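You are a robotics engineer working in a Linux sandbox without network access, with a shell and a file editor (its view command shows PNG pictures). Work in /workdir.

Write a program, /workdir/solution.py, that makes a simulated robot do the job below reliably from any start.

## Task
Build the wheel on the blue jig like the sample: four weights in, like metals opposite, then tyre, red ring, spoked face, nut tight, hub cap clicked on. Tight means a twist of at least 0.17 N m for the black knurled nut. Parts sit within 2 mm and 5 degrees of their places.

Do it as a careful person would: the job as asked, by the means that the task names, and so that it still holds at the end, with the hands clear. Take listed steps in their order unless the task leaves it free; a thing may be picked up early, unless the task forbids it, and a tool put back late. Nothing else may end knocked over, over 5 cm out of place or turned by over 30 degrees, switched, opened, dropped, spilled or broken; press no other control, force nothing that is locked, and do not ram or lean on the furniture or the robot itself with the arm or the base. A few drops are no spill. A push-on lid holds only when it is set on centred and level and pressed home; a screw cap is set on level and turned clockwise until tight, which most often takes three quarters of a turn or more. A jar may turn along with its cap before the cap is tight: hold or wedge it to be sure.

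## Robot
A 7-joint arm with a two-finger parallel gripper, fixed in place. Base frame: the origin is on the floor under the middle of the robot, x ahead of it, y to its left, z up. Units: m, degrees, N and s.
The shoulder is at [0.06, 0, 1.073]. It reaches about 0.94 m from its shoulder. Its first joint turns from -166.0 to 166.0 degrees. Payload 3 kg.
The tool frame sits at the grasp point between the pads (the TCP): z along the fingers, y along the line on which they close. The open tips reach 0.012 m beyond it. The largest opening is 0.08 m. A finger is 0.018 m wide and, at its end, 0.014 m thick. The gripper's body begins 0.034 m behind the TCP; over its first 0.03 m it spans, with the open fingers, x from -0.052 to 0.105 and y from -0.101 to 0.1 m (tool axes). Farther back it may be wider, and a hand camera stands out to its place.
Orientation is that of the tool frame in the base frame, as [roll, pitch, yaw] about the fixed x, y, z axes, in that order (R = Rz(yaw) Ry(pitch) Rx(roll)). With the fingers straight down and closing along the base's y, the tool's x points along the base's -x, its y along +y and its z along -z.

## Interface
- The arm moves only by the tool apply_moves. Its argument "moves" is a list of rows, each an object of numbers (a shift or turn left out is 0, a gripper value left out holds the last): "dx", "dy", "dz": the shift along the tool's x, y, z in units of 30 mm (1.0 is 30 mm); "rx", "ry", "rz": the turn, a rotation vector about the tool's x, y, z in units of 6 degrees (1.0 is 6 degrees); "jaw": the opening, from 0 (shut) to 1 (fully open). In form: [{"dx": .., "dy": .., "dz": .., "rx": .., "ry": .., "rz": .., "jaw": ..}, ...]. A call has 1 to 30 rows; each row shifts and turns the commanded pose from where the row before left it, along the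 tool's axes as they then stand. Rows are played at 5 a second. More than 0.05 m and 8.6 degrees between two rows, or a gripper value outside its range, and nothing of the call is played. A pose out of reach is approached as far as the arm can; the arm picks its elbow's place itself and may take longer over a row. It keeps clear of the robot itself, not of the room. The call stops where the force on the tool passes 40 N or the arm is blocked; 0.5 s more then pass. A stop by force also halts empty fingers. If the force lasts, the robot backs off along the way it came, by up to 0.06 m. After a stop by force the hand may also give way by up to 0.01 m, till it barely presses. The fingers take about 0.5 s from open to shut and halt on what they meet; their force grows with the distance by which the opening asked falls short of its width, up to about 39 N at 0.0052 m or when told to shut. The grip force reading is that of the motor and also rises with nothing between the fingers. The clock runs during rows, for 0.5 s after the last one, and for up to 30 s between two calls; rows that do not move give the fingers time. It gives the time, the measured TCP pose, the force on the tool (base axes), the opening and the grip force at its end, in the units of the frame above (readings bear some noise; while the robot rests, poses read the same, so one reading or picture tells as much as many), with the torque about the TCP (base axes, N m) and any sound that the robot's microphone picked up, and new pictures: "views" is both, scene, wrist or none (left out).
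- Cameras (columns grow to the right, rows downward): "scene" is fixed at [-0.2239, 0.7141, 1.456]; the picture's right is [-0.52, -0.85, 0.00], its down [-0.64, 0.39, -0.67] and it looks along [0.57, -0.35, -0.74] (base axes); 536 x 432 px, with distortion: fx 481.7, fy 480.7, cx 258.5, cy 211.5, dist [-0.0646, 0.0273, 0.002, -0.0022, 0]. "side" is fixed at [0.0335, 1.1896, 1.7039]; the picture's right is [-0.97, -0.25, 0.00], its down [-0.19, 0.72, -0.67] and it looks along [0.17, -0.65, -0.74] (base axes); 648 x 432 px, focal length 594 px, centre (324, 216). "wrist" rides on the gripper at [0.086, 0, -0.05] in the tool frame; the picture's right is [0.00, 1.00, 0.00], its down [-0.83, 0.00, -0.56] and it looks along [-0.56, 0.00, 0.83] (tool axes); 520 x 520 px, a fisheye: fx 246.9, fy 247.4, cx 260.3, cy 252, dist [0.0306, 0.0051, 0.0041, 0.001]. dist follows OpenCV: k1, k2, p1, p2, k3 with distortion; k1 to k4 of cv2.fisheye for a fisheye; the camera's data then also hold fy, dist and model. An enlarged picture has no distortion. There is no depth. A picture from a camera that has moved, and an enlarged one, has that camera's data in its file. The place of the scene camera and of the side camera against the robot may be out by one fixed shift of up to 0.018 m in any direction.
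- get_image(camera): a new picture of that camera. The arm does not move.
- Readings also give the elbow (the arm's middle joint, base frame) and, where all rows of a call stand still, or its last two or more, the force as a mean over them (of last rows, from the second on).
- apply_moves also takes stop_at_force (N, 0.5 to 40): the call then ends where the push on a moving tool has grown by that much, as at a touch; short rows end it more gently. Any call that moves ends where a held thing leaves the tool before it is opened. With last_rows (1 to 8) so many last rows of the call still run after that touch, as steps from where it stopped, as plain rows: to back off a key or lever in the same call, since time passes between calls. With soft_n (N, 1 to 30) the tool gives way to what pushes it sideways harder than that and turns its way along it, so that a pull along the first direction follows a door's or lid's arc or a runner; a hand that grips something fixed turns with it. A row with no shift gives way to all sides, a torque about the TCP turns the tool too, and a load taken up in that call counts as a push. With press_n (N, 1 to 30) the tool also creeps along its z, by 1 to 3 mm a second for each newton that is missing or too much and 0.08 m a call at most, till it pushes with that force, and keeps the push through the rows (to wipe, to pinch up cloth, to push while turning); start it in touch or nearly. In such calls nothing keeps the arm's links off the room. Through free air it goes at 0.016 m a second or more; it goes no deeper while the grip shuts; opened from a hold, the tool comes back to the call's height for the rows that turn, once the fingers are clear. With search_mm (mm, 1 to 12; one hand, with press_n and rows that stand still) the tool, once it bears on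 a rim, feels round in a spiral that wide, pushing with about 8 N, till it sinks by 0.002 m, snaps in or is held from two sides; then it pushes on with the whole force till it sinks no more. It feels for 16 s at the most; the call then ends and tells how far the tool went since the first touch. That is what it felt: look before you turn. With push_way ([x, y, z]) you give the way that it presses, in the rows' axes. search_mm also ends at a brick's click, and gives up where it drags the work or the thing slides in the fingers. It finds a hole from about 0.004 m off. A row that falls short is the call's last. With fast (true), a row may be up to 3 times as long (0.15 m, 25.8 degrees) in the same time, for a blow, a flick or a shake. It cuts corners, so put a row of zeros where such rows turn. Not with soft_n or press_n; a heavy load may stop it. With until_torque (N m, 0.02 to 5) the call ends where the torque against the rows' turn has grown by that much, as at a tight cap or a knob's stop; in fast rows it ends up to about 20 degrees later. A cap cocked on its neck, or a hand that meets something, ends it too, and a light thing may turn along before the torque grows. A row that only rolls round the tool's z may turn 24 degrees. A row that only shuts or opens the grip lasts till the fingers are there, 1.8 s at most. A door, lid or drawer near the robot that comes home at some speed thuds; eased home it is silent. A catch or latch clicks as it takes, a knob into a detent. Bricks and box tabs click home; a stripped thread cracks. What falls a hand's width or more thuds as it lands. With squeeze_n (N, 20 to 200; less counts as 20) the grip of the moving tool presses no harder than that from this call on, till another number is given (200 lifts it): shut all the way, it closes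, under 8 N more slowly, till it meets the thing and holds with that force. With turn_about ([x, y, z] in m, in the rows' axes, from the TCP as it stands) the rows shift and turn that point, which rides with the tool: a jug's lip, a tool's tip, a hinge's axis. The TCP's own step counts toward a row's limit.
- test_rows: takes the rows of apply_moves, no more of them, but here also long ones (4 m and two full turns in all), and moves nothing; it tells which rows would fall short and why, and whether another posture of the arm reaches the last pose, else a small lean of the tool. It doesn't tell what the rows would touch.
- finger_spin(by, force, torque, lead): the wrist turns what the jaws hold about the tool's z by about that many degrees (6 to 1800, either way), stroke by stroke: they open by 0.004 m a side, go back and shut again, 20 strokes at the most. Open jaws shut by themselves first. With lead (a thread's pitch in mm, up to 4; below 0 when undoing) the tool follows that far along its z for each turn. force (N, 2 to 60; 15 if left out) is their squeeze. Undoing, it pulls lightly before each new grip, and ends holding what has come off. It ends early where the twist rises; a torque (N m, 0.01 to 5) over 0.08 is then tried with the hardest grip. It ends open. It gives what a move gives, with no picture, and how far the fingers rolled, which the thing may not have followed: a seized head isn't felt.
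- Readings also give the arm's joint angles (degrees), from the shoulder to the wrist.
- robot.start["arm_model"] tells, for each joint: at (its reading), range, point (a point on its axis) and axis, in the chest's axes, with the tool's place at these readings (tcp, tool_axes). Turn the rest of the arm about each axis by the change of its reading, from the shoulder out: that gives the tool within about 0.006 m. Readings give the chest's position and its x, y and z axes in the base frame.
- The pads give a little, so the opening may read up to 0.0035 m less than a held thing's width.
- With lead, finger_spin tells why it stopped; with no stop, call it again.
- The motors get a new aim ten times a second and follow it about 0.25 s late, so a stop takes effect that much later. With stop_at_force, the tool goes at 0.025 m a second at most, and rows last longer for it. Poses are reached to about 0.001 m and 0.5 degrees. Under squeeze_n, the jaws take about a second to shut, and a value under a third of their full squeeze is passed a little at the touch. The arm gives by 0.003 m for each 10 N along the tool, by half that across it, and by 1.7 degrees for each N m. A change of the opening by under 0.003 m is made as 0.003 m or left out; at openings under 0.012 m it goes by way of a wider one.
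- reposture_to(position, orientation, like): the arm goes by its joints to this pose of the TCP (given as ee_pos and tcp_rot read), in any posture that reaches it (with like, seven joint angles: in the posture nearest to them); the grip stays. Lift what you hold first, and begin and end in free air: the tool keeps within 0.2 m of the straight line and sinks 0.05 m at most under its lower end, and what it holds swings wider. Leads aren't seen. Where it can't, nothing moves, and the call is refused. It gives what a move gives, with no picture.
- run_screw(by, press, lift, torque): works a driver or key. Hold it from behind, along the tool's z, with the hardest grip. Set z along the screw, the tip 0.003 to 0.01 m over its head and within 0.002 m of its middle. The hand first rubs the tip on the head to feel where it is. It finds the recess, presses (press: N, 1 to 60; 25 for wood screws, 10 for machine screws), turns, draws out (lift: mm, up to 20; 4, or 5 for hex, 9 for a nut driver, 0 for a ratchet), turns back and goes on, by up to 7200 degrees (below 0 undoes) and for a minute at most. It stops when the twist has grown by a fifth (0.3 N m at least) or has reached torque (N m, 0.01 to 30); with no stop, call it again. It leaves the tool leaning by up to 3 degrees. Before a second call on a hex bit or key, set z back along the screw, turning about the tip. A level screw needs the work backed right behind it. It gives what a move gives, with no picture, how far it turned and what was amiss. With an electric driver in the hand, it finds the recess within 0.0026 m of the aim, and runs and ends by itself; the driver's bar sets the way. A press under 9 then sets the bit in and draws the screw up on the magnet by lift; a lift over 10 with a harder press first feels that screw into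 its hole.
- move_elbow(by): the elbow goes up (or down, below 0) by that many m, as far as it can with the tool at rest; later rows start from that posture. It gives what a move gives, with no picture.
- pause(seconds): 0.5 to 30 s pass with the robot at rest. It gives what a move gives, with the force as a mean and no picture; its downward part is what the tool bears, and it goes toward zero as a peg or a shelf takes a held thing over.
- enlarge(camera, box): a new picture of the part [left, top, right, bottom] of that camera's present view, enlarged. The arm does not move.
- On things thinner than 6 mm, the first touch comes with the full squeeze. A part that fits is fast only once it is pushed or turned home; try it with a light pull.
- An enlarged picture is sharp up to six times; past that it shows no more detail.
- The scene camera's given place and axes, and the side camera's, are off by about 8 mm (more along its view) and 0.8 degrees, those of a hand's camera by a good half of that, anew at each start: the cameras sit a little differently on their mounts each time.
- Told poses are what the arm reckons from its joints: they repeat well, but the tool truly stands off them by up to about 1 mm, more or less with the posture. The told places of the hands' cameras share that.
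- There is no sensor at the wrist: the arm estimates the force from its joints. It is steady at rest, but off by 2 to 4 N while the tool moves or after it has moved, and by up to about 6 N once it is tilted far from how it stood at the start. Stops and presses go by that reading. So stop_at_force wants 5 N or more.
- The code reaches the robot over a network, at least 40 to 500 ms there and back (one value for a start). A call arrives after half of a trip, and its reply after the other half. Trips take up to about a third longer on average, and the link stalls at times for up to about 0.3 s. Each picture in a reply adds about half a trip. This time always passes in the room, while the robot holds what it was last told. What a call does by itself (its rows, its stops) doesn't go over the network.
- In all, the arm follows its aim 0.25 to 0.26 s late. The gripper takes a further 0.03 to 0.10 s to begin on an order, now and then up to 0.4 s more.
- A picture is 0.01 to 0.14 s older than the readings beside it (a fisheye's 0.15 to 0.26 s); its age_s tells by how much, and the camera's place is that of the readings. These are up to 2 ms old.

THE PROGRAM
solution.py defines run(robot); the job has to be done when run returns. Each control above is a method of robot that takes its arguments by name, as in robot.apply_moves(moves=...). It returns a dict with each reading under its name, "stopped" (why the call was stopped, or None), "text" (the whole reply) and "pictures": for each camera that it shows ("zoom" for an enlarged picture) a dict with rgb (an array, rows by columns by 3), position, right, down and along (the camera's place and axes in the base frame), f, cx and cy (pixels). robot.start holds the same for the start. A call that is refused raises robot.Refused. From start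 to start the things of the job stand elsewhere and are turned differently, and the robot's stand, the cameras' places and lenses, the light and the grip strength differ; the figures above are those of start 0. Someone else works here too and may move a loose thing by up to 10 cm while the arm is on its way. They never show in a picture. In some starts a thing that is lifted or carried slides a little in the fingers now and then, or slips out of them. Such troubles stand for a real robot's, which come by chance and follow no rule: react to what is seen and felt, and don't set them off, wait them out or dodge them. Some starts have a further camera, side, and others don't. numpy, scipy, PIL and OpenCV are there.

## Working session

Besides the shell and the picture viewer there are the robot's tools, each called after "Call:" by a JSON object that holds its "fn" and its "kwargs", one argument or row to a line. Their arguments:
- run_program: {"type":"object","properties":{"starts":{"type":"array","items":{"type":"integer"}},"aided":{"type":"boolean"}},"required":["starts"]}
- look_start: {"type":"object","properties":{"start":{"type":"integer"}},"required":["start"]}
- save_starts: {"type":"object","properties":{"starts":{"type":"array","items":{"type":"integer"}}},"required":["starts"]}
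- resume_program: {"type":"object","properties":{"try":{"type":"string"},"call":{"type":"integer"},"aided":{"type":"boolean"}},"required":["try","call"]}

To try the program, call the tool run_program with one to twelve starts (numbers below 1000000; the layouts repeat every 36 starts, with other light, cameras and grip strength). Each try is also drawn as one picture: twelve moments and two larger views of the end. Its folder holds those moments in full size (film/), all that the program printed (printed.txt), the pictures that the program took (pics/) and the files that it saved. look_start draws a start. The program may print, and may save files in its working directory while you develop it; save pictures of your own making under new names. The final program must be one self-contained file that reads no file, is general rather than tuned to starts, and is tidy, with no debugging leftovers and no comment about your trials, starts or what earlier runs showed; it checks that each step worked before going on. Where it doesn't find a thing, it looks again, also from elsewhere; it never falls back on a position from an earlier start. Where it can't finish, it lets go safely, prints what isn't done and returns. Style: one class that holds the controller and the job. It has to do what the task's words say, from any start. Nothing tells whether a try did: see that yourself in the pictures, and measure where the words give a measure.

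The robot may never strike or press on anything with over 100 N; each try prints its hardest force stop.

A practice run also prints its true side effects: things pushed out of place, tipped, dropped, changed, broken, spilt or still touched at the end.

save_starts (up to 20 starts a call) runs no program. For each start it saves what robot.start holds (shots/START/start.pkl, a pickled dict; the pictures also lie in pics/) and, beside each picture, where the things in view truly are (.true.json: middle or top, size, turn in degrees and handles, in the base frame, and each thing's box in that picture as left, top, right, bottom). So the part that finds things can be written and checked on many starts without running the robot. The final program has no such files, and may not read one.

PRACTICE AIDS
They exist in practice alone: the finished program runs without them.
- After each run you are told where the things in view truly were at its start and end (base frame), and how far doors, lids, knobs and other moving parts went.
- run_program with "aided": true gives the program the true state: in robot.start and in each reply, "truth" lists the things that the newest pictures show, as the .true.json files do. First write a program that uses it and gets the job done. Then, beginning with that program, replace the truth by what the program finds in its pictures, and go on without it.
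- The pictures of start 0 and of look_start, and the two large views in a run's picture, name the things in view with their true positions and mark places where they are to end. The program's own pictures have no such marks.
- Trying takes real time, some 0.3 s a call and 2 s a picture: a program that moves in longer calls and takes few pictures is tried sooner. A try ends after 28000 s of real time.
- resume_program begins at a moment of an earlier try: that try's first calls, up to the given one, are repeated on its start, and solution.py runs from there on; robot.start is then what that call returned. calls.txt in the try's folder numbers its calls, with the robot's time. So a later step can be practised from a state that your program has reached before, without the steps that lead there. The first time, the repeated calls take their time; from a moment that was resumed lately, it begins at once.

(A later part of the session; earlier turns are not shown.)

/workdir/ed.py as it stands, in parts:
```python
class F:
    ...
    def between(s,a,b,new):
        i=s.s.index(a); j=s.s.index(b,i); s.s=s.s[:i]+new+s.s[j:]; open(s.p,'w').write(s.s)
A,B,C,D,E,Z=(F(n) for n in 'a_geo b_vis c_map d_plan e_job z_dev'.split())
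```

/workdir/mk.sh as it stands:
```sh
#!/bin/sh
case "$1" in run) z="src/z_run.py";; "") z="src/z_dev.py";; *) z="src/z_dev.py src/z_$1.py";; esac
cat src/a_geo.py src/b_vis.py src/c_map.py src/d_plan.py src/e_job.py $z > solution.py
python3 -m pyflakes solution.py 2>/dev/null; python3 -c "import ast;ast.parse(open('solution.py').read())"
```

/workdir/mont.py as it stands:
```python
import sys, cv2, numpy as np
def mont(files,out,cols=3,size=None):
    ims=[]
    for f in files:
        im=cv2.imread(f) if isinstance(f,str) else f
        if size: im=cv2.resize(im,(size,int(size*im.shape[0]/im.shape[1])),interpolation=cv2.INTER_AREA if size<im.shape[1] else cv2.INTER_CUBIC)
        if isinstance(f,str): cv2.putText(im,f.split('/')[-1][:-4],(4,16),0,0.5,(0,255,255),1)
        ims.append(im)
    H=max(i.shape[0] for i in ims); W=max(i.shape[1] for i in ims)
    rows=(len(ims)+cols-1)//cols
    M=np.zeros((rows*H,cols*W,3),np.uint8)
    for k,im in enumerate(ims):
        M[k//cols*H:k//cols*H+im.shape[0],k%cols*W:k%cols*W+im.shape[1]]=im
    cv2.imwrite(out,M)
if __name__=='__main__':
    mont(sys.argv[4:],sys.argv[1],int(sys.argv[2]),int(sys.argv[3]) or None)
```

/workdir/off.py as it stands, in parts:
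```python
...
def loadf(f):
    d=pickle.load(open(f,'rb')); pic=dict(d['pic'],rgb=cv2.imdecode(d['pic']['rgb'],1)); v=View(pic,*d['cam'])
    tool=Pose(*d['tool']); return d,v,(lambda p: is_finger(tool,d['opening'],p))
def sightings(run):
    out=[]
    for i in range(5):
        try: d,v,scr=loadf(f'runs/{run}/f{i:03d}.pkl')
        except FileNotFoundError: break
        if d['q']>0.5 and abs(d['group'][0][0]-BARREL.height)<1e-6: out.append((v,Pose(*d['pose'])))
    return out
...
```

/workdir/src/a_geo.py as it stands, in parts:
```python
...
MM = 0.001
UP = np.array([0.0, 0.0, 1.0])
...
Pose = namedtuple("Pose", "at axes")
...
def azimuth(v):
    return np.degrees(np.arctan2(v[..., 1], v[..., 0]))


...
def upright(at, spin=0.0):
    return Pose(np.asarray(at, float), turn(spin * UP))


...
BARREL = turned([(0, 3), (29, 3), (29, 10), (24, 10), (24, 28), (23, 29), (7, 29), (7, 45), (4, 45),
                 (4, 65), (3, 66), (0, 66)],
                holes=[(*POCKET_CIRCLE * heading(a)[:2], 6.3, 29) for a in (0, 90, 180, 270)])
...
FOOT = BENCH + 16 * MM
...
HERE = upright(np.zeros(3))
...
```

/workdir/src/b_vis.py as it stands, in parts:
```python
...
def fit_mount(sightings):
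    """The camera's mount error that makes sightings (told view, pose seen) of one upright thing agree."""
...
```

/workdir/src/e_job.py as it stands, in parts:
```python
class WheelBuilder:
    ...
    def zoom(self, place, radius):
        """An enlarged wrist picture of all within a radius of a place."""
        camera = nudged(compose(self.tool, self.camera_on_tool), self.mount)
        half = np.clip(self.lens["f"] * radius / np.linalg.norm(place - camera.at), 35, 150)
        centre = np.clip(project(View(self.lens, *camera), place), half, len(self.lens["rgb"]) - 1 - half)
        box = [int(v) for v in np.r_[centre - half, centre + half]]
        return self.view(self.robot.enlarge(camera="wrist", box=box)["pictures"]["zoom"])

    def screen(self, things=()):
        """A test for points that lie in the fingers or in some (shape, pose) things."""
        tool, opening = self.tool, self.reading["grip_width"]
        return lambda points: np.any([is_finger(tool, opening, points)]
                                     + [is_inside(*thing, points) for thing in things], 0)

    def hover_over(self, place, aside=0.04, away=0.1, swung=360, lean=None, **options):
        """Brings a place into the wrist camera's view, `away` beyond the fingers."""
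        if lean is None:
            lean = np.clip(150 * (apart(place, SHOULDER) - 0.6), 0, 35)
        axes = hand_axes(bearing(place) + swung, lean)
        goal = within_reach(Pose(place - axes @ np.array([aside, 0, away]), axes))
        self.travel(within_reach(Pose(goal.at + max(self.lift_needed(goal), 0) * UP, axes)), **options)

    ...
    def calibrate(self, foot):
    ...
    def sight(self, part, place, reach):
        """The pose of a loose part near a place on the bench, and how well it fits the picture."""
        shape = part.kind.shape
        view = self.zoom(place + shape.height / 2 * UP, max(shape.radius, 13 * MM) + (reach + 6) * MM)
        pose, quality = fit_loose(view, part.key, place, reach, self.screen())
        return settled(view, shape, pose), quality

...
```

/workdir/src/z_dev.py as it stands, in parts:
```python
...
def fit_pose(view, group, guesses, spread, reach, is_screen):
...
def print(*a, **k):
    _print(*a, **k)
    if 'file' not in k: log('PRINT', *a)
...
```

View /workdir/m.png

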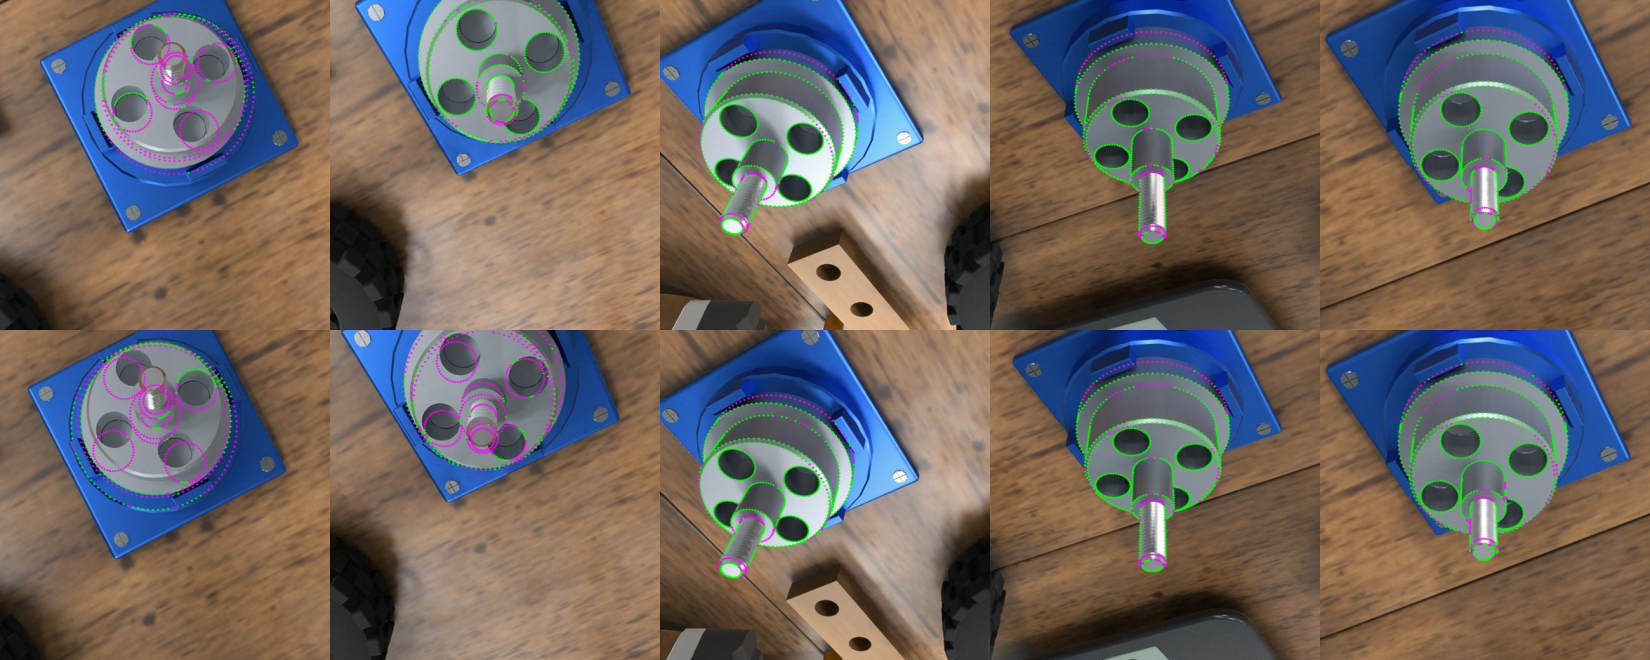

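```bash
cd /workdir && cat > t.py <<'EOF'
from ed import *
E.between('    def calibrate(self, foot):', '    def sight(self, part, place, reach):', '''    def calibrate(self, foot):
        """Looks at the barrel from several sides; tells whether it stands near a place."""
        self.wheel, spins, sightings = upright(foot), range(0, 90, 10), []
        looks = [(360, 35, 0, 0.085), (360, 10, 0, 0.075), (270, 0, 0, 0.075),
                 (180, 0, 0, 0.075), (180, 0, -0.06, 0.16)]
        for index, look in enumerate(looks):
            swung, lean, aside, away = look
            pose, place = self.wheel, self.wheel.at + 34 * MM * UP
            self.hover_over(place, aside, away, swung, lean, rest=3)
            view = self.zoom(place, 0.05 if sightings else 0.065)
            for reach in (15, 8) if sightings else (40, 15):
                guesses = [upright(np.r_[pose.at[:2], FOOT + z * MM], spin) for spin in spins for z in (0, -6, 6)]
                pose, quality = fit_pose(view, self.stack, guesses, (20, 20, 10, 2, 2, 10), reach, self.screen())
            if quality > 0.5:
                sightings.append((view, pose))
                self.wheel, spins = upright(np.r_[pose.at[:2], FOOT]), [azimuth(pose.axes[:, 0])]
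            elif index < 5:
                looks.append(look)
        if len(sightings) < 4:
            return False
        self.mount, wheel, _ = fit_mount(sightings)
        self.wheel = upright(wheel.at, (azimuth(wheel.axes[:, 0]) + 60) % 90 - 60)
        return True

''')
EOF
cat ed.py; cp src/e_job.py /tmp/e_job.bak; python3 t.py; sed -n '/def calibrate/,/def sight/p' src/e_job.py; cat src/z_vs.py
```

```text
class F:
    def __init__(s,p): s.p='src/'+p+'.py'; s.s=open(s.p).read()
    def sub(s,old,new):
        assert s.s.count(old)==1,(s.s.count(old),old[:70]); s.s=s.s.replace(old,new); open(s.p,'w').write(s.s)
    def between(s,a,b,new):
        i=s.s.index(a); j=s.s.index(b,i); s.s=s.s[:i]+new+s.s[j:]; open(s.p,'w').write(s.s)
A,B,C,D,E,Z=(F(n) for n in 'a_geo b_vis c_map d_plan e_job z_dev'.split())
    def calibrate(self, foot):
        """Looks at the barrel from several sides; tells whether it stands near a place."""
        self.wheel, spins, sightings = upright(foot), range(0, 90, 10), []
        looks = [(360, 35, 0, 0.085), (360, 10, 0, 0.075), (270, 0, 0, 0.075),
                 (180, 0, 0, 0.075), (180, 0, -0.06, 0.16)]
        for index, look in enumerate(looks):
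            swung, lean, aside, away = look
            pose, place = self.wheel, self.wheel.at + 34 * MM * UP
            self.hover_over(place, aside, away, swung, lean, rest=3)
            view = self.zoom(place, 0.05 if sightings else 0.065)
            for reach in (15, 8) if sightings else (40, 15):
                guesses = [upright(np.r_[pose.at[:2], FOOT + z * MM], spin) for spin in spins for z in (0, -6, 6)]
                pose, quality = fit_pose(view, self.stack, guesses, (20, 20, 10, 2, 2, 10), reach, self.screen())
            if quality > 0.5:
                sightings.append((view, pose))
                self.wheel, spins = upright(np.r_[pose.at[:2], FOOT]), [azimuth(pose.axes[:, 0])]
            elif index < 5:
                looks.append(look)
        if len(sightings) < 4:
            return False
        self.mount, wheel, _ = fit_mount(sightings)
        self.wheel = upright(wheel.at, (azimuth(wheel.axes[:, 0]) + 60) % 90 - 60)
        return True

    def sight(self, part, place, reach):

def INJECT(s, name, k):
    r = getattr(s.r, name)(**k)
    if name != 'enlarge':
        t = r['text']; tool = Pose(np.array(r['ee_pos']), Rotation.from_euler("xyz", r["tcp_rot"], degrees=True).as_matrix())
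        log('V', s.n, len(k.get('moves', [])), r['ee_pos'], r['tcp_rot'], f'sw {swing(tool):.0f}', r['joint_angles'] if 'joint_angles' in r else r['joint angles'], [l for l in t.split('\n') if not l.startswith(('clock', 'ee_pos', 'tcp_rot', 'ft_f', 'mean', 'torque', 'grip', 'joint', 'elbow', 'chest'))])
    return r
_tv = WheelBuilder.travel
def tv(self, goal, *a, **k):
    log('GOAL', goal.at, yaw_and_lean(goal.axes), swing(goal)); return _tv(self, goal, *a, **k)
WheelBuilder.travel = tv
def only(self):
    try: self.persist(self.survey, tries=2)
    except RuntimeError as e: print(e)
WheelBuilder.build = only
```

```bash
cd /workdir && cat > t.py <<'EOF'
exec(open('off.py').read())
import time
for i in (0,1,2,5,6,10,11,15,16):
    d,v,scr=loadf(f'runs/056_start170/f{i:03d}.pkl')
    pose=Pose(*d['guesses'][0]); t=time.process_time(); out=[]
    for reach in (40,15):
        guesses=[upright(np.r_[pose.at[:2],FOOT+z*MM],s) for s in range(0,90,10) for z in (0,-6,6)]
        pose,q=fit_pose(v,[(BARREL,HERE)],guesses,(20,20,10,2,2,10),reach,scr); out.append((round(q,2),pose.at/MM))
    print(i,out,round(time.process_time()-t,1))
EOF
python3 t.py
```

```text
0 [(0.5, array([448.5, 769.1, 759.1])), (0.81, array([448. , 768.1, 759.3]))] 9.5
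1 [(0.83, array([446.3, 765.8, 759.2])), (0.83, array([446.3, 765.7, 759.2]))] 11.8
2 [(0.78, array([440.5, 768. , 759.7])), (0.78, array([440.5, 768. , 759.7]))] 11.5
5 [(0.76, array([447.9, 768.2, 758.9])), (0.81, array([447.9, 768.2, 758.9]))] 9.8
6 [(0.84, array([446.6, 765.6, 758.9])), (0.85, array([446.6, 765.6, 758.9]))] 9.9
10 [(0.67, array([447.4, 768.5, 759. ])), (0.81, array([447.4, 768.5, 759.1]))] 8.6
11 [(0.84, array([446.2, 766. , 759.4])), (0.84, array([446.3, 766. , 759.4]))] 12.6
15 [(0.62, array([448.1, 768.7, 758.7])), (0.81, array([447.9, 768.2, 759.1]))] 9.7
16 [(0.84, array([446.4, 765.9, 759.2])), (0.84, array([446.4, 765.9, 759.2]))] 12.0
```

```bash
cd /workdir && sh mk.sh
```

```text
(no output)
```

Call:
{"fn": "run_program", "kwargs": {
  "starts": [170,175,176,177,178,179,180,181,182,183,184,185],
  "aided": true
}}

```text
start 170: the program ran to its end; ended at 614 s after 365 calls; force stops 0; side effects: none; picture: runs/057_start170/film.png
truly, at the start (base frame, m): brass wheel weight middle [0.176, 0.633, 0.763], turned -76.0 degrees; brass wheel weight middle [0.308, 0.839, 0.763], turned -169.0 degrees; steel wheel weight middle [0.23, 0.684, 0.763], turned 44.0 degrees; steel wheel weight middle [0.275, 0.629, 0.763], turned -176.0 degrees; knobbly crawler tyre middle [0.308, 0.711, 0.768], turned 177.0 degrees; red bead ring middle [0.168, 0.777, 0.754], turned -108.0 degrees; spoked wheel face middle [0.332, 0.606, 0.754], turned 138.0 degrees; black knurled nut middle [0.065, 0.73, 0.757], turned 141.0 degrees; yellow hub cap middle [0.209, 0.644, 0.755], turned 7.0 degrees
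truly, at the end (base frame, m): brass wheel weight middle [0.429, 0.77, 0.794], turned -77.0 degrees; brass wheel weight middle [0.461, 0.77, 0.794], turned 172.0 degrees; steel wheel weight middle [0.445, 0.754, 0.794], turned -63.0 degrees; steel wheel weight middle [0.445, 0.786, 0.794], turned 70.0 degrees; knobbly crawler tyre middle [0.445, 0.77, 0.794], turned -169.0 degrees; red bead ring middle [0.444, 0.77, 0.812], turned -98.0 degrees; spoked wheel face middle [0.445, 0.77, 0.816], turned 171.0 degrees; black knurled nut middle [0.445, 0.77, 0.827], turned 82.0 degrees; yellow hub cap middle [0.445, 0.77, 0.836], turned 31.0 degrees; grey rim barrel middle [0.445, 0.77, 0.799], turned 0.0 degrees; wooden weight block middle [0.307, 0.808, 0.756], turned 0.0 degrees; sample sign middle [0.61, 0.725, 0.763], turned 0.0 degrees; finished sample wheel middle [0.61, 0.82, 0.788], turned 0.0 degrees; steel parts dish middle [0.33, 0.935, 0.771], turned 0.0 degrees; parts scale tare button middle [0.605, 0.934, 0.769], slid to -0.0 (shut 0.0, open 0.002); parts scale middle [0.55, 1.02, 0.759], turned 0.0 degrees
truly, parts that move: brake knob turns from -120 (shut) to 120 (open) degrees: -0 at the start, -0 to -0 on the way, -0 at the end; steering rate knob turns from -120 (shut) to 120 (open) degrees: -0 at the start, -0 to -0 on the way, -0 at the end; throttle rate knob turns from -120 (shut) to 120 (open) degrees: -0 at the start, -0 to -0 on the way, -0 at the end; steering trim knob turns from -120 (shut) to 120 (open) degrees: -0 at the start, -0 to -0 on the way, -0 at the end; throttle trim knob turns from -120 (shut) to 120 (open) degrees: -0 at the start, -0 to -0 on the way, -0 at the end; parts scale tare button slides from 0 (shut) to 2 (open)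 mm: -0 at the start, -0 to -0 on the way, -0 at the end
The wheel is built.

start 175: the program ran to its end; ended at 434 s after 310 calls; force stops 0; side effects: none; picture: runs/057_start175/film.png
truly, at the start (base frame, m): brass wheel weight middle [0.077, 0.701, 0.763], turned 14.0 degrees; brass wheel weight middle [0.26, 0.581, 0.763], turned 165.0 degrees; steel wheel weight middle [0.204, 0.651, 0.763], turned -7.0 degrees; steel wheel weight middle [0.168, 0.671, 0.763], turned -42.0 degrees; knobbly crawler tyre middle [0.282, 0.663, 0.768], turned -8.0 degrees; red bead ring middle [0.067, 0.643, 0.754], turned 91.0 degrees; spoked wheel face middle [0.137, 0.76, 0.754], turned -11.0 degrees; black knurled nut middle [0.396, 0.805, 0.757], turned 133.0 degrees; yellow hub cap middle [0.307, 0.561, 0.755], turned -118.0 degrees
truly, at the end (base frame, m): brass wheel weight middle [0.379, 0.721, 0.794], turned -17.0 degrees; brass wheel weight middle [0.411, 0.721, 0.794], turned 152.0 degrees; steel wheel weight middle [0.395, 0.736, 0.794], turned 55.0 degrees; steel wheel weight middle [0.395, 0.704, 0.794], turned -159.0 degrees; knobbly crawler tyre middle [0.395, 0.72, 0.794], turned -15.0 degrees; red bead ring middle [0.395, 0.72, 0.812], turned 86.0 degrees; spoked wheel face middle [0.395, 0.721, 0.816], turned -69.0 degrees; black knurled nut middle [0.395, 0.72, 0.827], turned 178.0 degrees; yellow hub cap middle [0.395, 0.72, 0.836], turned -42.0 degrees; grey rim barrel middle [0.395, 0.72, 0.799], turned 0.0 degrees; wooden weight block middle [0.257, 0.758, 0.756], turned 0.0 degrees; sample sign middle [0.56, 0.675, 0.763], turned 0.0 degrees; finished sample wheel middle [0.56, 0.77, 0.788], turned 0.0 degrees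; steel parts dish middle [0.28, 0.885, 0.771], turned 0.0 degrees; parts scale tare button middle [0.555, 0.884, 0.769], slid to -0.0 (shut 0.0, open 0.002); parts scale middle [0.5, 0.97, 0.759], turned 0.0 degrees
truly, parts that move: brake knob turns from -120 (shut) to 120 (open) degrees: -0 at the start, -0 to -0 on the way, -0 at the end; throttle rate knob turns from -120 (shut) to 120 (open) degrees: -0 at the start, -0 to -0 on the way, -0 at the end; steering rate knob turns from -120 (shut) to 120 (open) degrees: -0 at the start, -0 to -0 on the way, -0 at the end; parts scale tare button slides from 0 (shut) to 2 (open) mm: -0 at the start, -0 to -0 on the way, -0 at the end
The wheel is built.

start 176: the program ran to its end; ended at 461 s after 315 calls; force stops 0; side effects: none; picture: runs/057_start176/film.png
truly, at the start (base frame, m): brass wheel weight middle [0.372, 0.589, 0.763], turned 57.0 degrees; brass wheel weight middle [0.141, 0.507, 0.763], turned 133.0 degrees; steel wheel weight middle [0.219, 0.494, 0.763], turned 161.0 degrees; steel wheel weight middle [0.3, 0.548, 0.763], turned 111.0 degrees; knobbly crawler tyre middle [0.388, 0.473, 0.768], turned -8.0 degrees; red bead ring middle [0.195, 0.564, 0.754], turned -90.0 degrees; spoked wheel face middle [0.189, 0.645, 0.754], turned -167.0 degrees; black knurled nut middle [0.532, 0.455, 0.757], turned 148.0 degrees; yellow hub cap middle [0.278, 0.504, 0.755], turned -75.0 degrees; brake knob middle [-0.124, 0.766, 0.909], turned to -0.0 degrees (shut -120.0, open 120.0); steering rate knob middle [-0.143, 0.778, 0.919], turned to -0.0 degrees (shut -120.0, open 120.0); steering trim knob middle [-0.162, 0.789, 0.929], turned to -0.0 degrees (shut -120.0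, open 120.0); throttle rate knob middle [-0.133, 0.794, 0.919], turned to -0.0 degrees (shut -120.0, open 120.0); throttle trim knob middle [-0.153, 0.806, 0.929], turned to -0.0 degrees (shut -120.0, open 120.0)
truly, at the end (base frame, m): brass wheel weight middle [0.511, 0.621, 0.794], turned 57.0 degrees; brass wheel weight middle [0.479, 0.621, 0.794], turned 112.0 degrees; steel wheel weight middle [0.495, 0.605, 0.794], turned 67.0 degrees; steel wheel weight middle [0.495, 0.637, 0.794], turned 19.0 degrees; knobbly crawler tyre middle [0.495, 0.62, 0.794], turned -10.0 degrees; red bead ring middle [0.495, 0.62, 0.812], turned -114.0 degrees; spoked wheel face middle [0.496, 0.62, 0.816], turned 145.0 degrees; black knurled nut middle [0.495, 0.62, 0.827], turned 108.0 degrees; yellow hub cap middle [0.495, 0.62, 0.836], turned -87.0 degrees; grey rim barrel middle [0.495, 0.62, 0.799], turned 0.0 degrees; wooden weight block middle [0.357, 0.658, 0.756], turned 0.0 degrees; sample sign middle [0.66, 0.575, 0.763], turned 0.0 degrees; finished sample wheel middle [0.66, 0.67, 0.788], turned 0.0 degrees; steel parts dish middle [0.38, 0.785, 0.771], turned 0.0 degrees; parts scale tare button middle [0.655, 0.784, 0.769], slid to -0.0 (shut 0.0, open 0.002); fresh cell middle [0.198, 0.75, 0.759], turned 0.0 degrees
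truly, parts that move: brake knob turns from -120 (shut) to 120 (open) degrees: -0 at the start, -0 to -0 on the way, -0 at the end; steering rate knob turns from -120 (shut) to 120 (open) degrees: -0 at the start, -0 to -0 on the way, -0 at the end; steering trim knob turns from -120 (shut) to 120 (open) degrees: -0 at the start, -0 to -0 on the way, -0 at the end; throttle rate knob turns from -120 (shut) to 120 (open) degrees: -0 at the start, -0 to -0 on the way, -0 at the end; throttle trim knob turns from -120 (shut) to 120 (open) degrees: -0 at the start, -0 to -0 on the way, -0 at the end; top amber parts case right latch turns from 0 (shut) to 90 (open) degrees: -0 at the start, -0 to -0 on the way, -0 at the end; middle amber parts case right latch turns from 0 (shut) to 90 (open) degrees: -0 at the start, -0 to -0 on the way, -0 at the end; parts scale tare button slides from 0 (shut) to 2 (open) mm: -0 at the start, -0 to -0 on the way, -0 at the end
The wheel is built.

start 177: the program ran to its end; ended at 465 s after 320 calls; force stops 0; side effects: none; picture: runs/057_start177/film.png
truly, at the start (base frame, m): brass wheel weight middle [0.324, 0.597, 0.763], turned 53.0 degrees; brass wheel weight middle [0.323, 0.682, 0.763], turned -128.0 degrees; steel wheel weight middle [0.273, 0.664, 0.763], turned -25.0 degrees; steel wheel weight middle [0.429, 0.686, 0.763], turned -45.0 degrees; knobbly crawler tyre middle [0.438, 0.544, 0.768], turned 1.0 degrees; red bead ring middle [0.259, 0.485, 0.754], turned -112.0 degrees; spoked wheel face middle [0.266, 0.609, 0.754], turned 173.0 degrees; black knurled nut middle [0.559, 0.727, 0.757], turned -89.0 degrees; yellow hub cap middle [0.357, 0.519, 0.755], turned -81.0 degrees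; wooden weight block middle [0.407, 0.658, 0.756], turned 0.0 degrees; grey rim barrel middle [0.545, 0.62, 0.799], turned 0.0 degrees
truly, at the end (base frame, m): brass wheel weight middle [0.561, 0.62, 0.794], turned 43.0 degrees; brass wheel weight middle [0.529, 0.621, 0.794], turned -137.0 degrees; steel wheel weight middle [0.545, 0.604, 0.794], turned -123.0 degrees; steel wheel weight middle [0.546, 0.636, 0.794], turned -14.0 degrees; knobbly crawler tyre middle [0.546, 0.62, 0.794], turned 2.0 degrees; red bead ring middle [0.546, 0.62, 0.812], turned -132.0 degrees; spoked wheel face middle [0.546, 0.62, 0.816], turned 150.0 degrees; black knurled nut middle [0.545, 0.62, 0.827], turned 120.0 degrees; yellow hub cap middle [0.545, 0.62, 0.836], turned -88.0 degrees; grey rim barrel middle [0.545, 0.62, 0.799], turned -1.0 degrees; wooden weight block middle [0.407, 0.658, 0.756], turned 0.0 degrees; sample sign middle [0.71, 0.575, 0.763], turned 0.0 degrees; finished sample wheel middle [0.71, 0.67, 0.788], turned 0.0 degrees; steel parts dish middle [0.43, 0.785, 0.771], turned 0.0 degrees; parts scale tare button middle [0.705, 0.784, 0.769], slid to -0.0 (shut 0.0, open 0.002); fresh cell middle [0.248, 0.75, 0.759], turned 0.0 degrees
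truly, parts that move: throttle trim knob turns from -120 (shut) to 120 (open) degrees: -0 at the start, -0 to -0 on the way, -0 at the end; brake knob turns from -120 (shut) to 120 (open) degrees: -0 at the start, -0 to -0 on the way, -0 at the end; top amber parts case right latch turns from 0 (shut) to 90 (open) degrees: -0 at the start, -0 to -0 on the way, -0 at the end; middle amber parts case right latch turns from 0 (shut) to 90 (open) degrees: -0 at the start, -0 to -0 on the way, -0 at the end; parts scale tare button slides from 0 (shut) to 2 (open) mm: -0 at the start, -0 to -0 on the way, -0 at the end
The wheel is built.

start 178: the program ran to its end; ended at 422 s after 304 calls; force stops 0; side effects: none; picture: runs/057_start178/film.png
truly, at the start (base frame, m): brass wheel weight middle [0.441, 0.614, 0.763], turned 143.0 degrees; brass wheel weight middle [0.34, 0.575, 0.763], turned -106.0 degrees; steel wheel weight middle [0.406, 0.594, 0.763], turned -96.0 degrees; steel wheel weight middle [0.32, 0.529, 0.763], turned 167.0 degrees; knobbly crawler tyre middle [0.393, 0.472, 0.768], turned -1.0 degrees; red bead ring middle [0.231, 0.551, 0.754], turned -121.0 degrees; spoked wheel face middle [0.273, 0.668, 0.754], turned -91.0 degrees; black knurled nut middle [0.636, 0.585, 0.757], turned -140.0 degrees; yellow hub cap middle [0.524, 0.463, 0.755], turned -70.0 degrees
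truly, at the end (base frame, m): brass wheel weight middle [0.561, 0.62, 0.794], turned 146.0 degrees; brass wheel weight middle [0.528, 0.62, 0.794], turned -108.0 degrees; steel wheel weight middle [0.544, 0.636, 0.794], turned 173.0 degrees; steel wheel weight middle [0.545, 0.604, 0.794], turned 74.0 degrees; knobbly crawler tyre middle [0.545, 0.62, 0.794], turned 0.0 degrees; red bead ring middle [0.545, 0.62, 0.812], turned -142.0 degrees; spoked wheel face middle [0.545, 0.62, 0.816], turned -80.0 degrees; black knurled nut middle [0.545, 0.62, 0.827], turned 36.0 degrees; yellow hub cap middle [0.545, 0.62, 0.836], turned -66.0 degrees; grey rim barrel middle [0.545, 0.62, 0.799], turned 0.0 degrees; wooden weight block middle [0.407, 0.658, 0.756], turned 0.0 degrees; sample sign middle [0.71, 0.575, 0.763], turned 0.0 degrees; finished sample wheel middle [0.71, 0.67, 0.788], turned 0.0 degrees; steel parts dish middle [0.43, 0.785, 0.771], turned 0.0 degrees; parts scale tare button middle [0.705, 0.784, 0.769], slid to -0.0 (shut 0.0, open 0.002); fresh cell middle [0.248, 0.75, 0.759], turned 0.0 degrees
truly, parts that move: brake knob turns from -120 (shut) to 120 (open) degrees: -0 at the start, -0 to -0 on the way, -0 at the end; steering rate knob turns from -120 (shut) to 120 (open) degrees: -0 at the start, -0 to -0 on the way, -0 at the end; top amber parts case right latch turns from 0 (shut) to 90 (open) degrees: -0 at the start, -0 to -0 on the way, -0 at the end; middle amber parts case right latch turns from 0 (shut) to 90 (open) degrees: -0 at the start, -0 to -0 on the way, -0 at the end; parts scale tare button slides from 0 (shut) to 2 (open) mm: -0 at the start, -0 to -0 on the way, -0 at the end
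The wheel is built.

start 179: the program ran to its end; ended at 462 s after 303 calls; force stops 0; side effects: none; picture: runs/057_start179/film.png
truly, at the start (base frame, m): brass wheel weight middle [0.604, 0.37, 0.763], turned -11.0 degrees; brass wheel weight middle [0.576, 0.274, 0.763], turned -47.0 degrees; steel wheel weight middle [0.62, 0.249, 0.763], turned 116.0 degrees; steel wheel weight middle [0.516, 0.317, 0.763], turned 82.0 degrees; knobbly crawler tyre middle [0.57, 0.164, 0.768], turned -32.0 degrees; red bead ring middle [0.4, 0.307, 0.754], turned 86.0 degrees; spoked wheel face middle [0.507, 0.41, 0.754], turned -134.0 degrees; black knurled nut middle [0.612, 0.079, 0.757], turned 67.0 degrees; yellow hub cap middle [0.505, 0.232, 0.755], turned 32.0 degrees; fresh cell middle [0.587, 0.474, 0.759], turned -45.0 degrees; fresh cell middle [0.6, 0.461, 0.759], turned -45.0 degrees; fresh cell middle [0.573, 0.488, 0.759], turned -45.0 degrees; fresh cell middle [0.56, 0.501, 0.759], turned -45.0 degrees; wooden weight block middle [0.647, 0.284, 0.756], turned -45.0 degrees; cell tray middle [0.58, 0.481, 0.759], turned -45.0 degrees; brake knob middle [0.383, 0.7, 0.909], turned to -0.0 degrees (shut -120.0, open 120.0)
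truly, at the end (base frame, m): brass wheel weight middle [0.729, 0.148, 0.794], turned -20.0 degrees; brass wheel weight middle [0.706, 0.171, 0.794], turned -59.0 degrees; steel wheel weight middle [0.729, 0.171, 0.794], turned 14.0 degrees; steel wheel weight middle [0.706, 0.149, 0.794], turned -27.0 degrees; knobbly crawler tyre middle [0.717, 0.16, 0.794], turned -34.0 degrees; red bead ring middle [0.718, 0.16, 0.812], turned 61.0 degrees; spoked wheel face middle [0.718, 0.16, 0.816], turned -162.0 degrees; black knurled nut middle [0.718, 0.159, 0.827], turned 36.0 degrees; yellow hub cap middle [0.718, 0.159, 0.836], turned 17.0 degrees; grey rim barrel middle [0.718, 0.159, 0.799], turned -45.0 degrees; wooden weight block middle [0.647, 0.284, 0.756], turned -45.0 degrees; sample sign middle [0.803, 0.011, 0.763], turned -45.0 degrees; finished sample wheel middle [0.87, 0.078, 0.788], turned -45.0 degrees; steel parts dish middle [0.753, 0.357, 0.771], turned -45.0 degrees; parts scale tare button middle [0.947, 0.162, 0.769], slid to -0.0 (shut 0.0, open 0.002); parts scale middle [0.969, 0.262, 0.759], turned -45.0 degrees
truly, parts that move: brake knob turns from -120 (shut) to 120 (open) degrees: -0 at the start, -0 to -0 on the way, -0 at the end; top amber parts case right latch turns from 0 (shut) to 90 (open) degrees: -0 at the start, -0 to -0 on the way, -0 at the end; middle amber parts case right latch turns from 0 (shut) to 90 (open) degrees: -0 at the start, -0 to -0 on the way, -0 at the end; parts scale tare button slides from 0 (shut) to 2 (open) mm: -0 at the start, -0 to -0 on the way, -0 at the end
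The wheel is built.

start 180: the program ran to its end; ended at 425 s after 304 calls; force stops 0; side effects: none; picture: runs/057_start180/film.png
truly, at the start (base frame, m): brass wheel weight middle [0.173, 0.458, 0.763], turned -21.0 degrees; brass wheel weight middle [0.138, 0.459, 0.763], turned -23.0 degrees; steel wheel weight middle [0.09, 0.588, 0.763], turned 64.0 degrees; steel wheel weight middle [0.076, 0.662, 0.763], turned -133.0 degrees; knobbly crawler tyre middle [0.269, 0.558, 0.768], turned 152.0 degrees; red bead ring middle [0.124, 0.526, 0.754], turned 13.0 degrees; spoked wheel face middle [0.149, 0.605, 0.754], turned 4.0 degrees; black knurled nut middle [0.396, 0.509, 0.757], turned 124.0 degrees; yellow hub cap middle [0.43, 0.441, 0.755], turned -138.0 degrees
truly, at the end (base frame, m): brass wheel weight middle [0.412, 0.62, 0.794], turned -36.0 degrees; brass wheel weight middle [0.38, 0.62, 0.794], turned -46.0 degrees; steel wheel weight middle [0.395, 0.636, 0.794], turned -50.0 degrees; steel wheel weight middle [0.396, 0.604, 0.794], turned 94.0 degrees; knobbly crawler tyre middle [0.396, 0.62, 0.794], turned 144.0 degrees; red bead ring middle [0.396, 0.62, 0.812], turned -7.0 degrees; spoked wheel face middle [0.395, 0.619, 0.816], turned -20.0 degrees; black knurled nut middle [0.395, 0.62, 0.827], turned 114.0 degrees; yellow hub cap middle [0.395, 0.62, 0.836], turned -128.0 degrees; grey rim barrel middle [0.395, 0.62, 0.799], turned 0.0 degrees; wooden weight block middle [0.257, 0.658, 0.756], turned 0.0 degrees; sample sign middle [0.56, 0.575, 0.763], turned 0.0 degrees; finished sample wheel middle [0.56, 0.67, 0.788], turned 0.0 degrees; steel parts dish middle [0.28, 0.785, 0.771], turned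 0.0 degrees; parts scale tare button middle [0.555, 0.784, 0.769], slid to -0.0 (shut 0.0, open 0.002); parts scale middle [0.5, 0.87, 0.759], turned 0.0 degrees
truly, parts that move: brake knob turns from -120 (shut) to 120 (open) degrees: -0 at the start, -0 to -0 on the way, -0 at the end; top amber parts case right latch turns from 0 (shut) to 90 (open) degrees: -0 at the start, -0 to -0 on the way, -0 at the end; middle amber parts case right latch turns from 0 (shut) to 90 (open) degrees: -0 at the start, -0 to -0 on the way, -0 at the end; parts scale tare button slides from 0 (shut) to 2 (open) mm: -0 at the start, -0 to -0 on the way, -0 at the end
The wheel is built.

start 181: the program ran to its end; ended at 411 s after 304 calls; force stops 0; side effects: none; picture: runs/057_start181/film.png
truly, at the start (base frame, m): brass wheel weight middle [0.227, 0.646, 0.763], turned 71.0 degrees; brass wheel weight middle [0.299, 0.497, 0.763], turned -95.0 degrees; steel wheel weight middle [0.225, 0.506, 0.763], turned 137.0 degrees; steel wheel weight middle [0.245, 0.738, 0.763], turned -11.0 degrees; knobbly crawler tyre middle [0.385, 0.615, 0.768], turned -80.0 degrees; red bead ring middle [0.216, 0.569, 0.754], turned -8.0 degrees; spoked wheel face middle [0.178, 0.675, 0.754], turned -1.0 degrees; black knurled nut middle [0.359, 0.506, 0.757], turned -37.0 degrees; yellow hub cap middle [0.514, 0.504, 0.755], turned -160.0 degrees
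truly, at the end (base frame, m): brass wheel weight middle [0.479, 0.67, 0.794], turned 53.0 degrees; brass wheel weight middle [0.511, 0.671, 0.794], turned -98.0 degrees; steel wheel weight middle [0.495, 0.654, 0.794], turned 33.0 degrees; steel wheel weight middle [0.495, 0.686, 0.794], turned -110.0 degrees; knobbly crawler tyre middle [0.495, 0.671, 0.794], turned -84.0 degrees; red bead ring middle [0.495, 0.671, 0.812], turned -89.0 degrees; spoked wheel face middle [0.495, 0.671, 0.816], turned -83.0 degrees; black knurled nut middle [0.495, 0.67, 0.827], turned -65.0 degrees; yellow hub cap middle [0.495, 0.67, 0.836], turned 166.0 degrees; grey rim barrel middle [0.495, 0.67, 0.799], turned 0.0 degrees; wooden weight block middle [0.357, 0.708, 0.756], turned 0.0 degrees; sample sign middle [0.66, 0.625, 0.763], turned 0.0 degrees; finished sample wheel middle [0.66, 0.72, 0.788], turned 0.0 degrees; steel parts dish middle [0.38, 0.835, 0.771], turned 0.0 degrees; parts scale tare button middle [0.655, 0.834, 0.769], slid to -0.0 (shut 0.0, open 0.002); fresh cell middle [0.198, 0.8, 0.759], turned 0.0 degrees
truly, parts that move: brake knob turns from -120 (shut) to 120 (open) degrees: -0 at the start, -0 to -0 on the way, -0 at the end; parts scale tare button slides from 0 (shut) to 2 (open) mm: -0 at the start, -0 to -0 on the way, -0 at the end
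The wheel is built.

start 182: the program ran to its end; ended at 562 s after 330 calls; force stops 0; side effects: none; picture: runs/057_start182/film.png
truly, at the start (base frame, m): brass wheel weight middle [0.038, 0.423, 0.763], turned 107.0 degrees; brass wheel weight middle [0.202, 0.397, 0.763], turned -120.0 degrees; steel wheel weight middle [0.021, 0.467, 0.763], turned 118.0 degrees; steel wheel weight middle [0.174, 0.435, 0.763], turned 39.0 degrees; knobbly crawler tyre middle [0.226, 0.511, 0.768], turned -89.0 degrees; red bead ring middle [0.118, 0.426, 0.754], turned 8.0 degrees; spoked wheel face middle [0.127, 0.546, 0.754], turned -107.0 degrees; black knurled nut middle [0.309, 0.446, 0.757], turned -159.0 degrees; yellow hub cap middle [0.384, 0.413, 0.755], turned 64.0 degrees; brake knob middle [-0.274, 0.716, 0.909], turned to -0.0 degrees (shut -120.0, open 120.0); steering rate knob middle [-0.293, 0.728, 0.919], turned to -0.0 degrees (shut -120.0, open 120.0); throttle rate knob middle [-0.283, 0.744, 0.919], turned to -0.0 degrees (shut -120.0, open 120.0); steering trim knob middle [-0.312, 0.739, 0.929], turned to -0.0 degrees (shut -120.0, open 120.0); throttle trim knob middle [-0.303, 0.756, 0.929], turned to -0.0 degrees (shut -120.0, open 120.0); bind button middle [-0.345, 0.745, 0.899], slid to -0.0 (shut 0.0, open 0.002); transmitter middle [-0.32, 0.755, 0.846], turned -31.0 degrees
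truly, at the end (base frame, m): brass wheel weight middle [0.329, 0.57, 0.794], turned 72.0 degrees; brass wheel weight middle [0.361, 0.57, 0.794], turned -125.0 degrees; steel wheel weight middle [0.345, 0.554, 0.794], turned -4.0 degrees; steel wheel weight middle [0.345, 0.586, 0.794], turned -62.0 degrees; knobbly crawler tyre middle [0.344, 0.57, 0.794], turned -99.0 degrees; red bead ring middle [0.344, 0.571, 0.812], turned -9.0 degrees; spoked wheel face middle [0.345, 0.57, 0.816], turned -10.0 degrees; black knurled nut middle [0.345, 0.57, 0.827], turned 95.0 degrees; yellow hub cap middle [0.345, 0.57, 0.836], turned 76.0 degrees; grey rim barrel middle [0.345, 0.57, 0.799], turned 0.0 degrees; wooden weight block middle [0.207, 0.608, 0.756], turned 0.0 degrees; sample sign middle [0.51, 0.525, 0.763], turned 0.0 degrees; finished sample wheel middle [0.51, 0.62, 0.788], turned 0.0 degrees; steel parts dish middle [0.23, 0.735, 0.771], turned 0.0 degrees; parts scale tare button middle [0.505, 0.734, 0.769], slid to -0.0 (shut 0.0, open 0.002); parts scale middle [0.45, 0.82, 0.759], turned 0.0 degrees
truly, parts that move: brake knob turns from -120 (shut) to 120 (open) degrees: -0 at the start, -0 to -0 on the way, -0 at the end; steering rate knob turns from -120 (shut) to 120 (open) degrees: -0 at the start, -0 to -0 on the way, -0 at the end; throttle rate knob turns from -120 (shut) to 120 (open) degrees: -0 at the start, -0 to -0 on the way, -0 at the end; steering trim knob turns from -120 (shut) to 120 (open) degrees: -0 at the start, -0 to -0 on the way, -0 at the end; throttle trim knob turns from -120 (shut) to 120 (open) degrees: -0 at the start, -0 to -0 on the way, -0 at the end; bind button slides from 0 (shut) to 2 (open) mm: -0 at the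 start, -0 to -0 on the way, -0 at the end; top amber parts case right latch turns from 0 (shut) to 90 (open) degrees: -0 at the start, -0 to -0 on the way, -0 at the end; middle amber parts case right latch turns from 0 (shut) to 90 (open) degrees: -0 at the start, -0 to -0 on the way, -0 at the end
Trying again: the hand met something beside the tyre
Trying again: the spoked face slipped out of the fingers
The wheel is built.

start 183: the program ran to its end; ended at 523 s after 370 calls; force stops 0; side effects: none; picture: runs/057_start183/film.png
truly, at the start (base frame, m): brass wheel weight middle [0.213, 0.805, 0.763], turned 95.0 degrees; brass wheel weight middle [0.174, 0.676, 0.763], turned 172.0 degrees; steel wheel weight middle [0.312, 0.485, 0.763], turned 60.0 degrees; steel wheel weight middle [0.146, 0.583, 0.763], turned 63.0 degrees; knobbly crawler tyre middle [0.325, 0.584, 0.768], turned -4.0 degrees; red bead ring middle [0.218, 0.549, 0.754], turned 19.0 degrees; spoked wheel face middle [0.076, 0.602, 0.754], turned 109.0 degrees; black knurled nut middle [0.233, 0.624, 0.757], turned 157.0 degrees; yellow hub cap middle [0.61, 0.543, 0.755], turned 55.0 degrees; transmitter middle [-0.22, 0.855, 0.846], turned -31.0 degrees
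truly, at the end (base frame, m): brass wheel weight middle [0.461, 0.67, 0.794], turned 48.0 degrees; brass wheel weight middle [0.429, 0.67, 0.794], turned 149.0 degrees; steel wheel weight middle [0.445, 0.686, 0.794], turned -66.0 degrees; steel wheel weight middle [0.445, 0.654, 0.794], turned -47.0 degrees; knobbly crawler tyre middle [0.444, 0.67, 0.794], turned -9.0 degrees; red bead ring middle [0.444, 0.671, 0.812], turned 3.0 degrees; spoked wheel face middle [0.444, 0.67, 0.816], turned 76.0 degrees; black knurled nut middle [0.445, 0.67, 0.827], turned 102.0 degrees; yellow hub cap middle [0.445, 0.67, 0.836], turned 68.0 degrees; grey rim barrel middle [0.445, 0.67, 0.799], turned 0.0 degrees; wooden weight block middle [0.307, 0.708, 0.756], turned 0.0 degrees; sample sign middle [0.61, 0.625, 0.763], turned 0.0 degrees; finished sample wheel middle [0.61, 0.72, 0.788], turned 0.0 degrees; steel parts dish middle [0.33, 0.835, 0.771], turned 0.0 degrees; parts scale tare button middle [0.605, 0.834, 0.769], slid to -0.0 (shut 0.0, open 0.002); parts scale middle [0.55, 0.92, 0.759], turned 0.0 degrees
truly, parts that move: brake knob turns from -120 (shut) to 120 (open) degrees: -0 at the start, -0 to -0 on the way, -0 at the end; throttle rate knob turns from -120 (shut) to 120 (open) degrees: -0 at the start, -0 to -0 on the way, -0 at the end; parts scale tare button slides from 0 (shut) to 2 (open) mm: -0 at the start, -0 to -0 on the way, -0 at the end
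Trying again: the steel weight slipped out of the fingers
Trying again: the fingers didn't close on the steel weight
The wheel is built.

start 184: the program ran to its end; ended at 627 s after 410 calls; force stops 0; side effects: none; picture: runs/057_start184/film.png
truly, at the start (base frame, m): brass wheel weight middle [0.075, 0.557, 0.763], turned 88.0 degrees; brass wheel weight middle [0.074, 0.677, 0.763], turned 148.0 degrees; steel wheel weight middle [0.09, 0.636, 0.763], turned -91.0 degrees; steel wheel weight middle [0.162, 0.665, 0.763], turned -160.0 degrees; knobbly crawler tyre middle [0.282, 0.552, 0.768], turned -35.0 degrees; red bead ring middle [0.111, 0.495, 0.754], turned -74.0 degrees; spoked wheel face middle [0.163, 0.608, 0.754], turned 0.0 degrees; black knurled nut middle [0.392, 0.463, 0.757], turned -76.0 degrees; yellow hub cap middle [0.393, 0.724, 0.755], turned -176.0 degrees
truly, at the end (base frame, m): brass wheel weight middle [0.379, 0.621, 0.794], turned 55.0 degrees; brass wheel weight middle [0.411, 0.619, 0.794], turned 97.0 degrees; steel wheel weight middle [0.393, 0.604, 0.794], turned 148.0 degrees; steel wheel weight middle [0.397, 0.636, 0.794], turned 73.0 degrees; knobbly crawler tyre middle [0.396, 0.62, 0.794], turned -54.0 degrees; red bead ring middle [0.396, 0.619, 0.812], turned -101.0 degrees; spoked wheel face middle [0.395, 0.619, 0.816], turned -23.0 degrees; black knurled nut middle [0.395, 0.62, 0.827], turned -119.0 degrees; yellow hub cap middle [0.395, 0.62, 0.836], turned -120.0 degrees; grey rim barrel middle [0.395, 0.62, 0.799], turned -5.0 degrees; wooden weight block middle [0.257, 0.658, 0.756], turned 0.0 degrees; sample sign middle [0.56, 0.575, 0.763], turned 0.0 degrees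; finished sample wheel middle [0.56, 0.67, 0.788], turned 0.0 degrees; steel parts dish middle [0.28, 0.785, 0.771], turned 0.0 degrees; parts scale tare button middle [0.555, 0.784, 0.769], slid to -0.0 (shut 0.0, open 0.002); parts scale middle [0.5, 0.87, 0.759], turned 0.0 degrees
truly, parts that move: brake knob turns from -120 (shut) to 120 (open) degrees: -0 at the start, -0 to -0 on the way, -0 at the end; top amber parts case right latch turns from 0 (shut) to 90 (open) degrees: -0 at the start, -0 to -0 on the way, -0 at the end; middle amber parts case right latch turns from 0 (shut) to 90 (open) degrees: -0 at the start, -0 to -0 on the way, -0 at the end; parts scale tare button slides from 0 (shut) to 2 (open) mm: -0 at the start, -0 to -0 on the way, -0 at the end
The nut is down, but its twist wasn't felt to reach 0.17 N m.
Not done: nut

start 185: the program ran to its end; ended at 546 s after 345 calls; force stops 0; side effects: none; picture: runs/057_start185/film.png
truly, at the start (base frame, m): brass wheel weight middle [0.133, 0.659, 0.763], turned -107.0 degrees; brass wheel weight middle [0.147, 0.6, 0.763], turned 162.0 degrees; steel wheel weight middle [0.305, 0.602, 0.763], turned -27.0 degrees; steel wheel weight middle [0.206, 0.605, 0.763], turned 177.0 degrees; knobbly crawler tyre middle [0.26, 0.688, 0.768], turned -3.0 degrees; red bead ring middle [0.039, 0.628, 0.754], turned -93.0 degrees; spoked wheel face middle [0.129, 0.713, 0.754], turned -179.0 degrees; black knurled nut middle [0.147, 0.784, 0.757], turned -44.0 degrees; yellow hub cap middle [0.44, 0.686, 0.755], turned 101.0 degrees
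truly, at the end (base frame, m): brass wheel weight middle [0.378, 0.77, 0.794], turned -114.0 degrees; brass wheel weight middle [0.41, 0.77, 0.794], turned 174.0 degrees; steel wheel weight middle [0.395, 0.786, 0.794], turned 46.0 degrees; steel wheel weight middle [0.394, 0.754, 0.794], turned -119.0 degrees; knobbly crawler tyre middle [0.394, 0.77, 0.794], turned -14.0 degrees; red bead ring middle [0.394, 0.77, 0.812], turned -87.0 degrees; spoked wheel face middle [0.394, 0.77, 0.816], turned -167.0 degrees; black knurled nut middle [0.395, 0.77, 0.827], turned -83.0 degrees; yellow hub cap middle [0.395, 0.77, 0.836], turned 64.0 degrees; grey rim barrel middle [0.395, 0.77, 0.799], turned 0.0 degrees; wooden weight block middle [0.257, 0.808, 0.756], turned 0.0 degrees; sample sign middle [0.56, 0.725, 0.763], turned 0.0 degrees; finished sample wheel middle [0.56, 0.82, 0.788], turned 0.0 degrees; steel parts dish middle [0.28, 0.935, 0.771], turned 0.0 degrees; parts scale tare button middle [0.555, 0.934, 0.769], slid to -0.0 (shut 0.0, open 0.002); parts scale middle [0.5, 1.02, 0.759], turned 0.0 degrees
truly, parts that move: brake knob turns from -120 (shut) to 120 (open) degrees: -0 at the start, -0 to -0 on the way, -0 at the end; steering rate knob turns from -120 (shut) to 120 (open) degrees: -0 at the start, -0 to -0 on the way, -0 at the end; throttle rate knob turns from -120 (shut) to 120 (open) degrees: -0 at the start, -0 to -0 on the way, -0 at the end; parts scale tare button slides from 0 (shut) to 2 (open) mm: -0 at the start, -0 to -0 on the way, -0 at the end
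The wheel is built.
```

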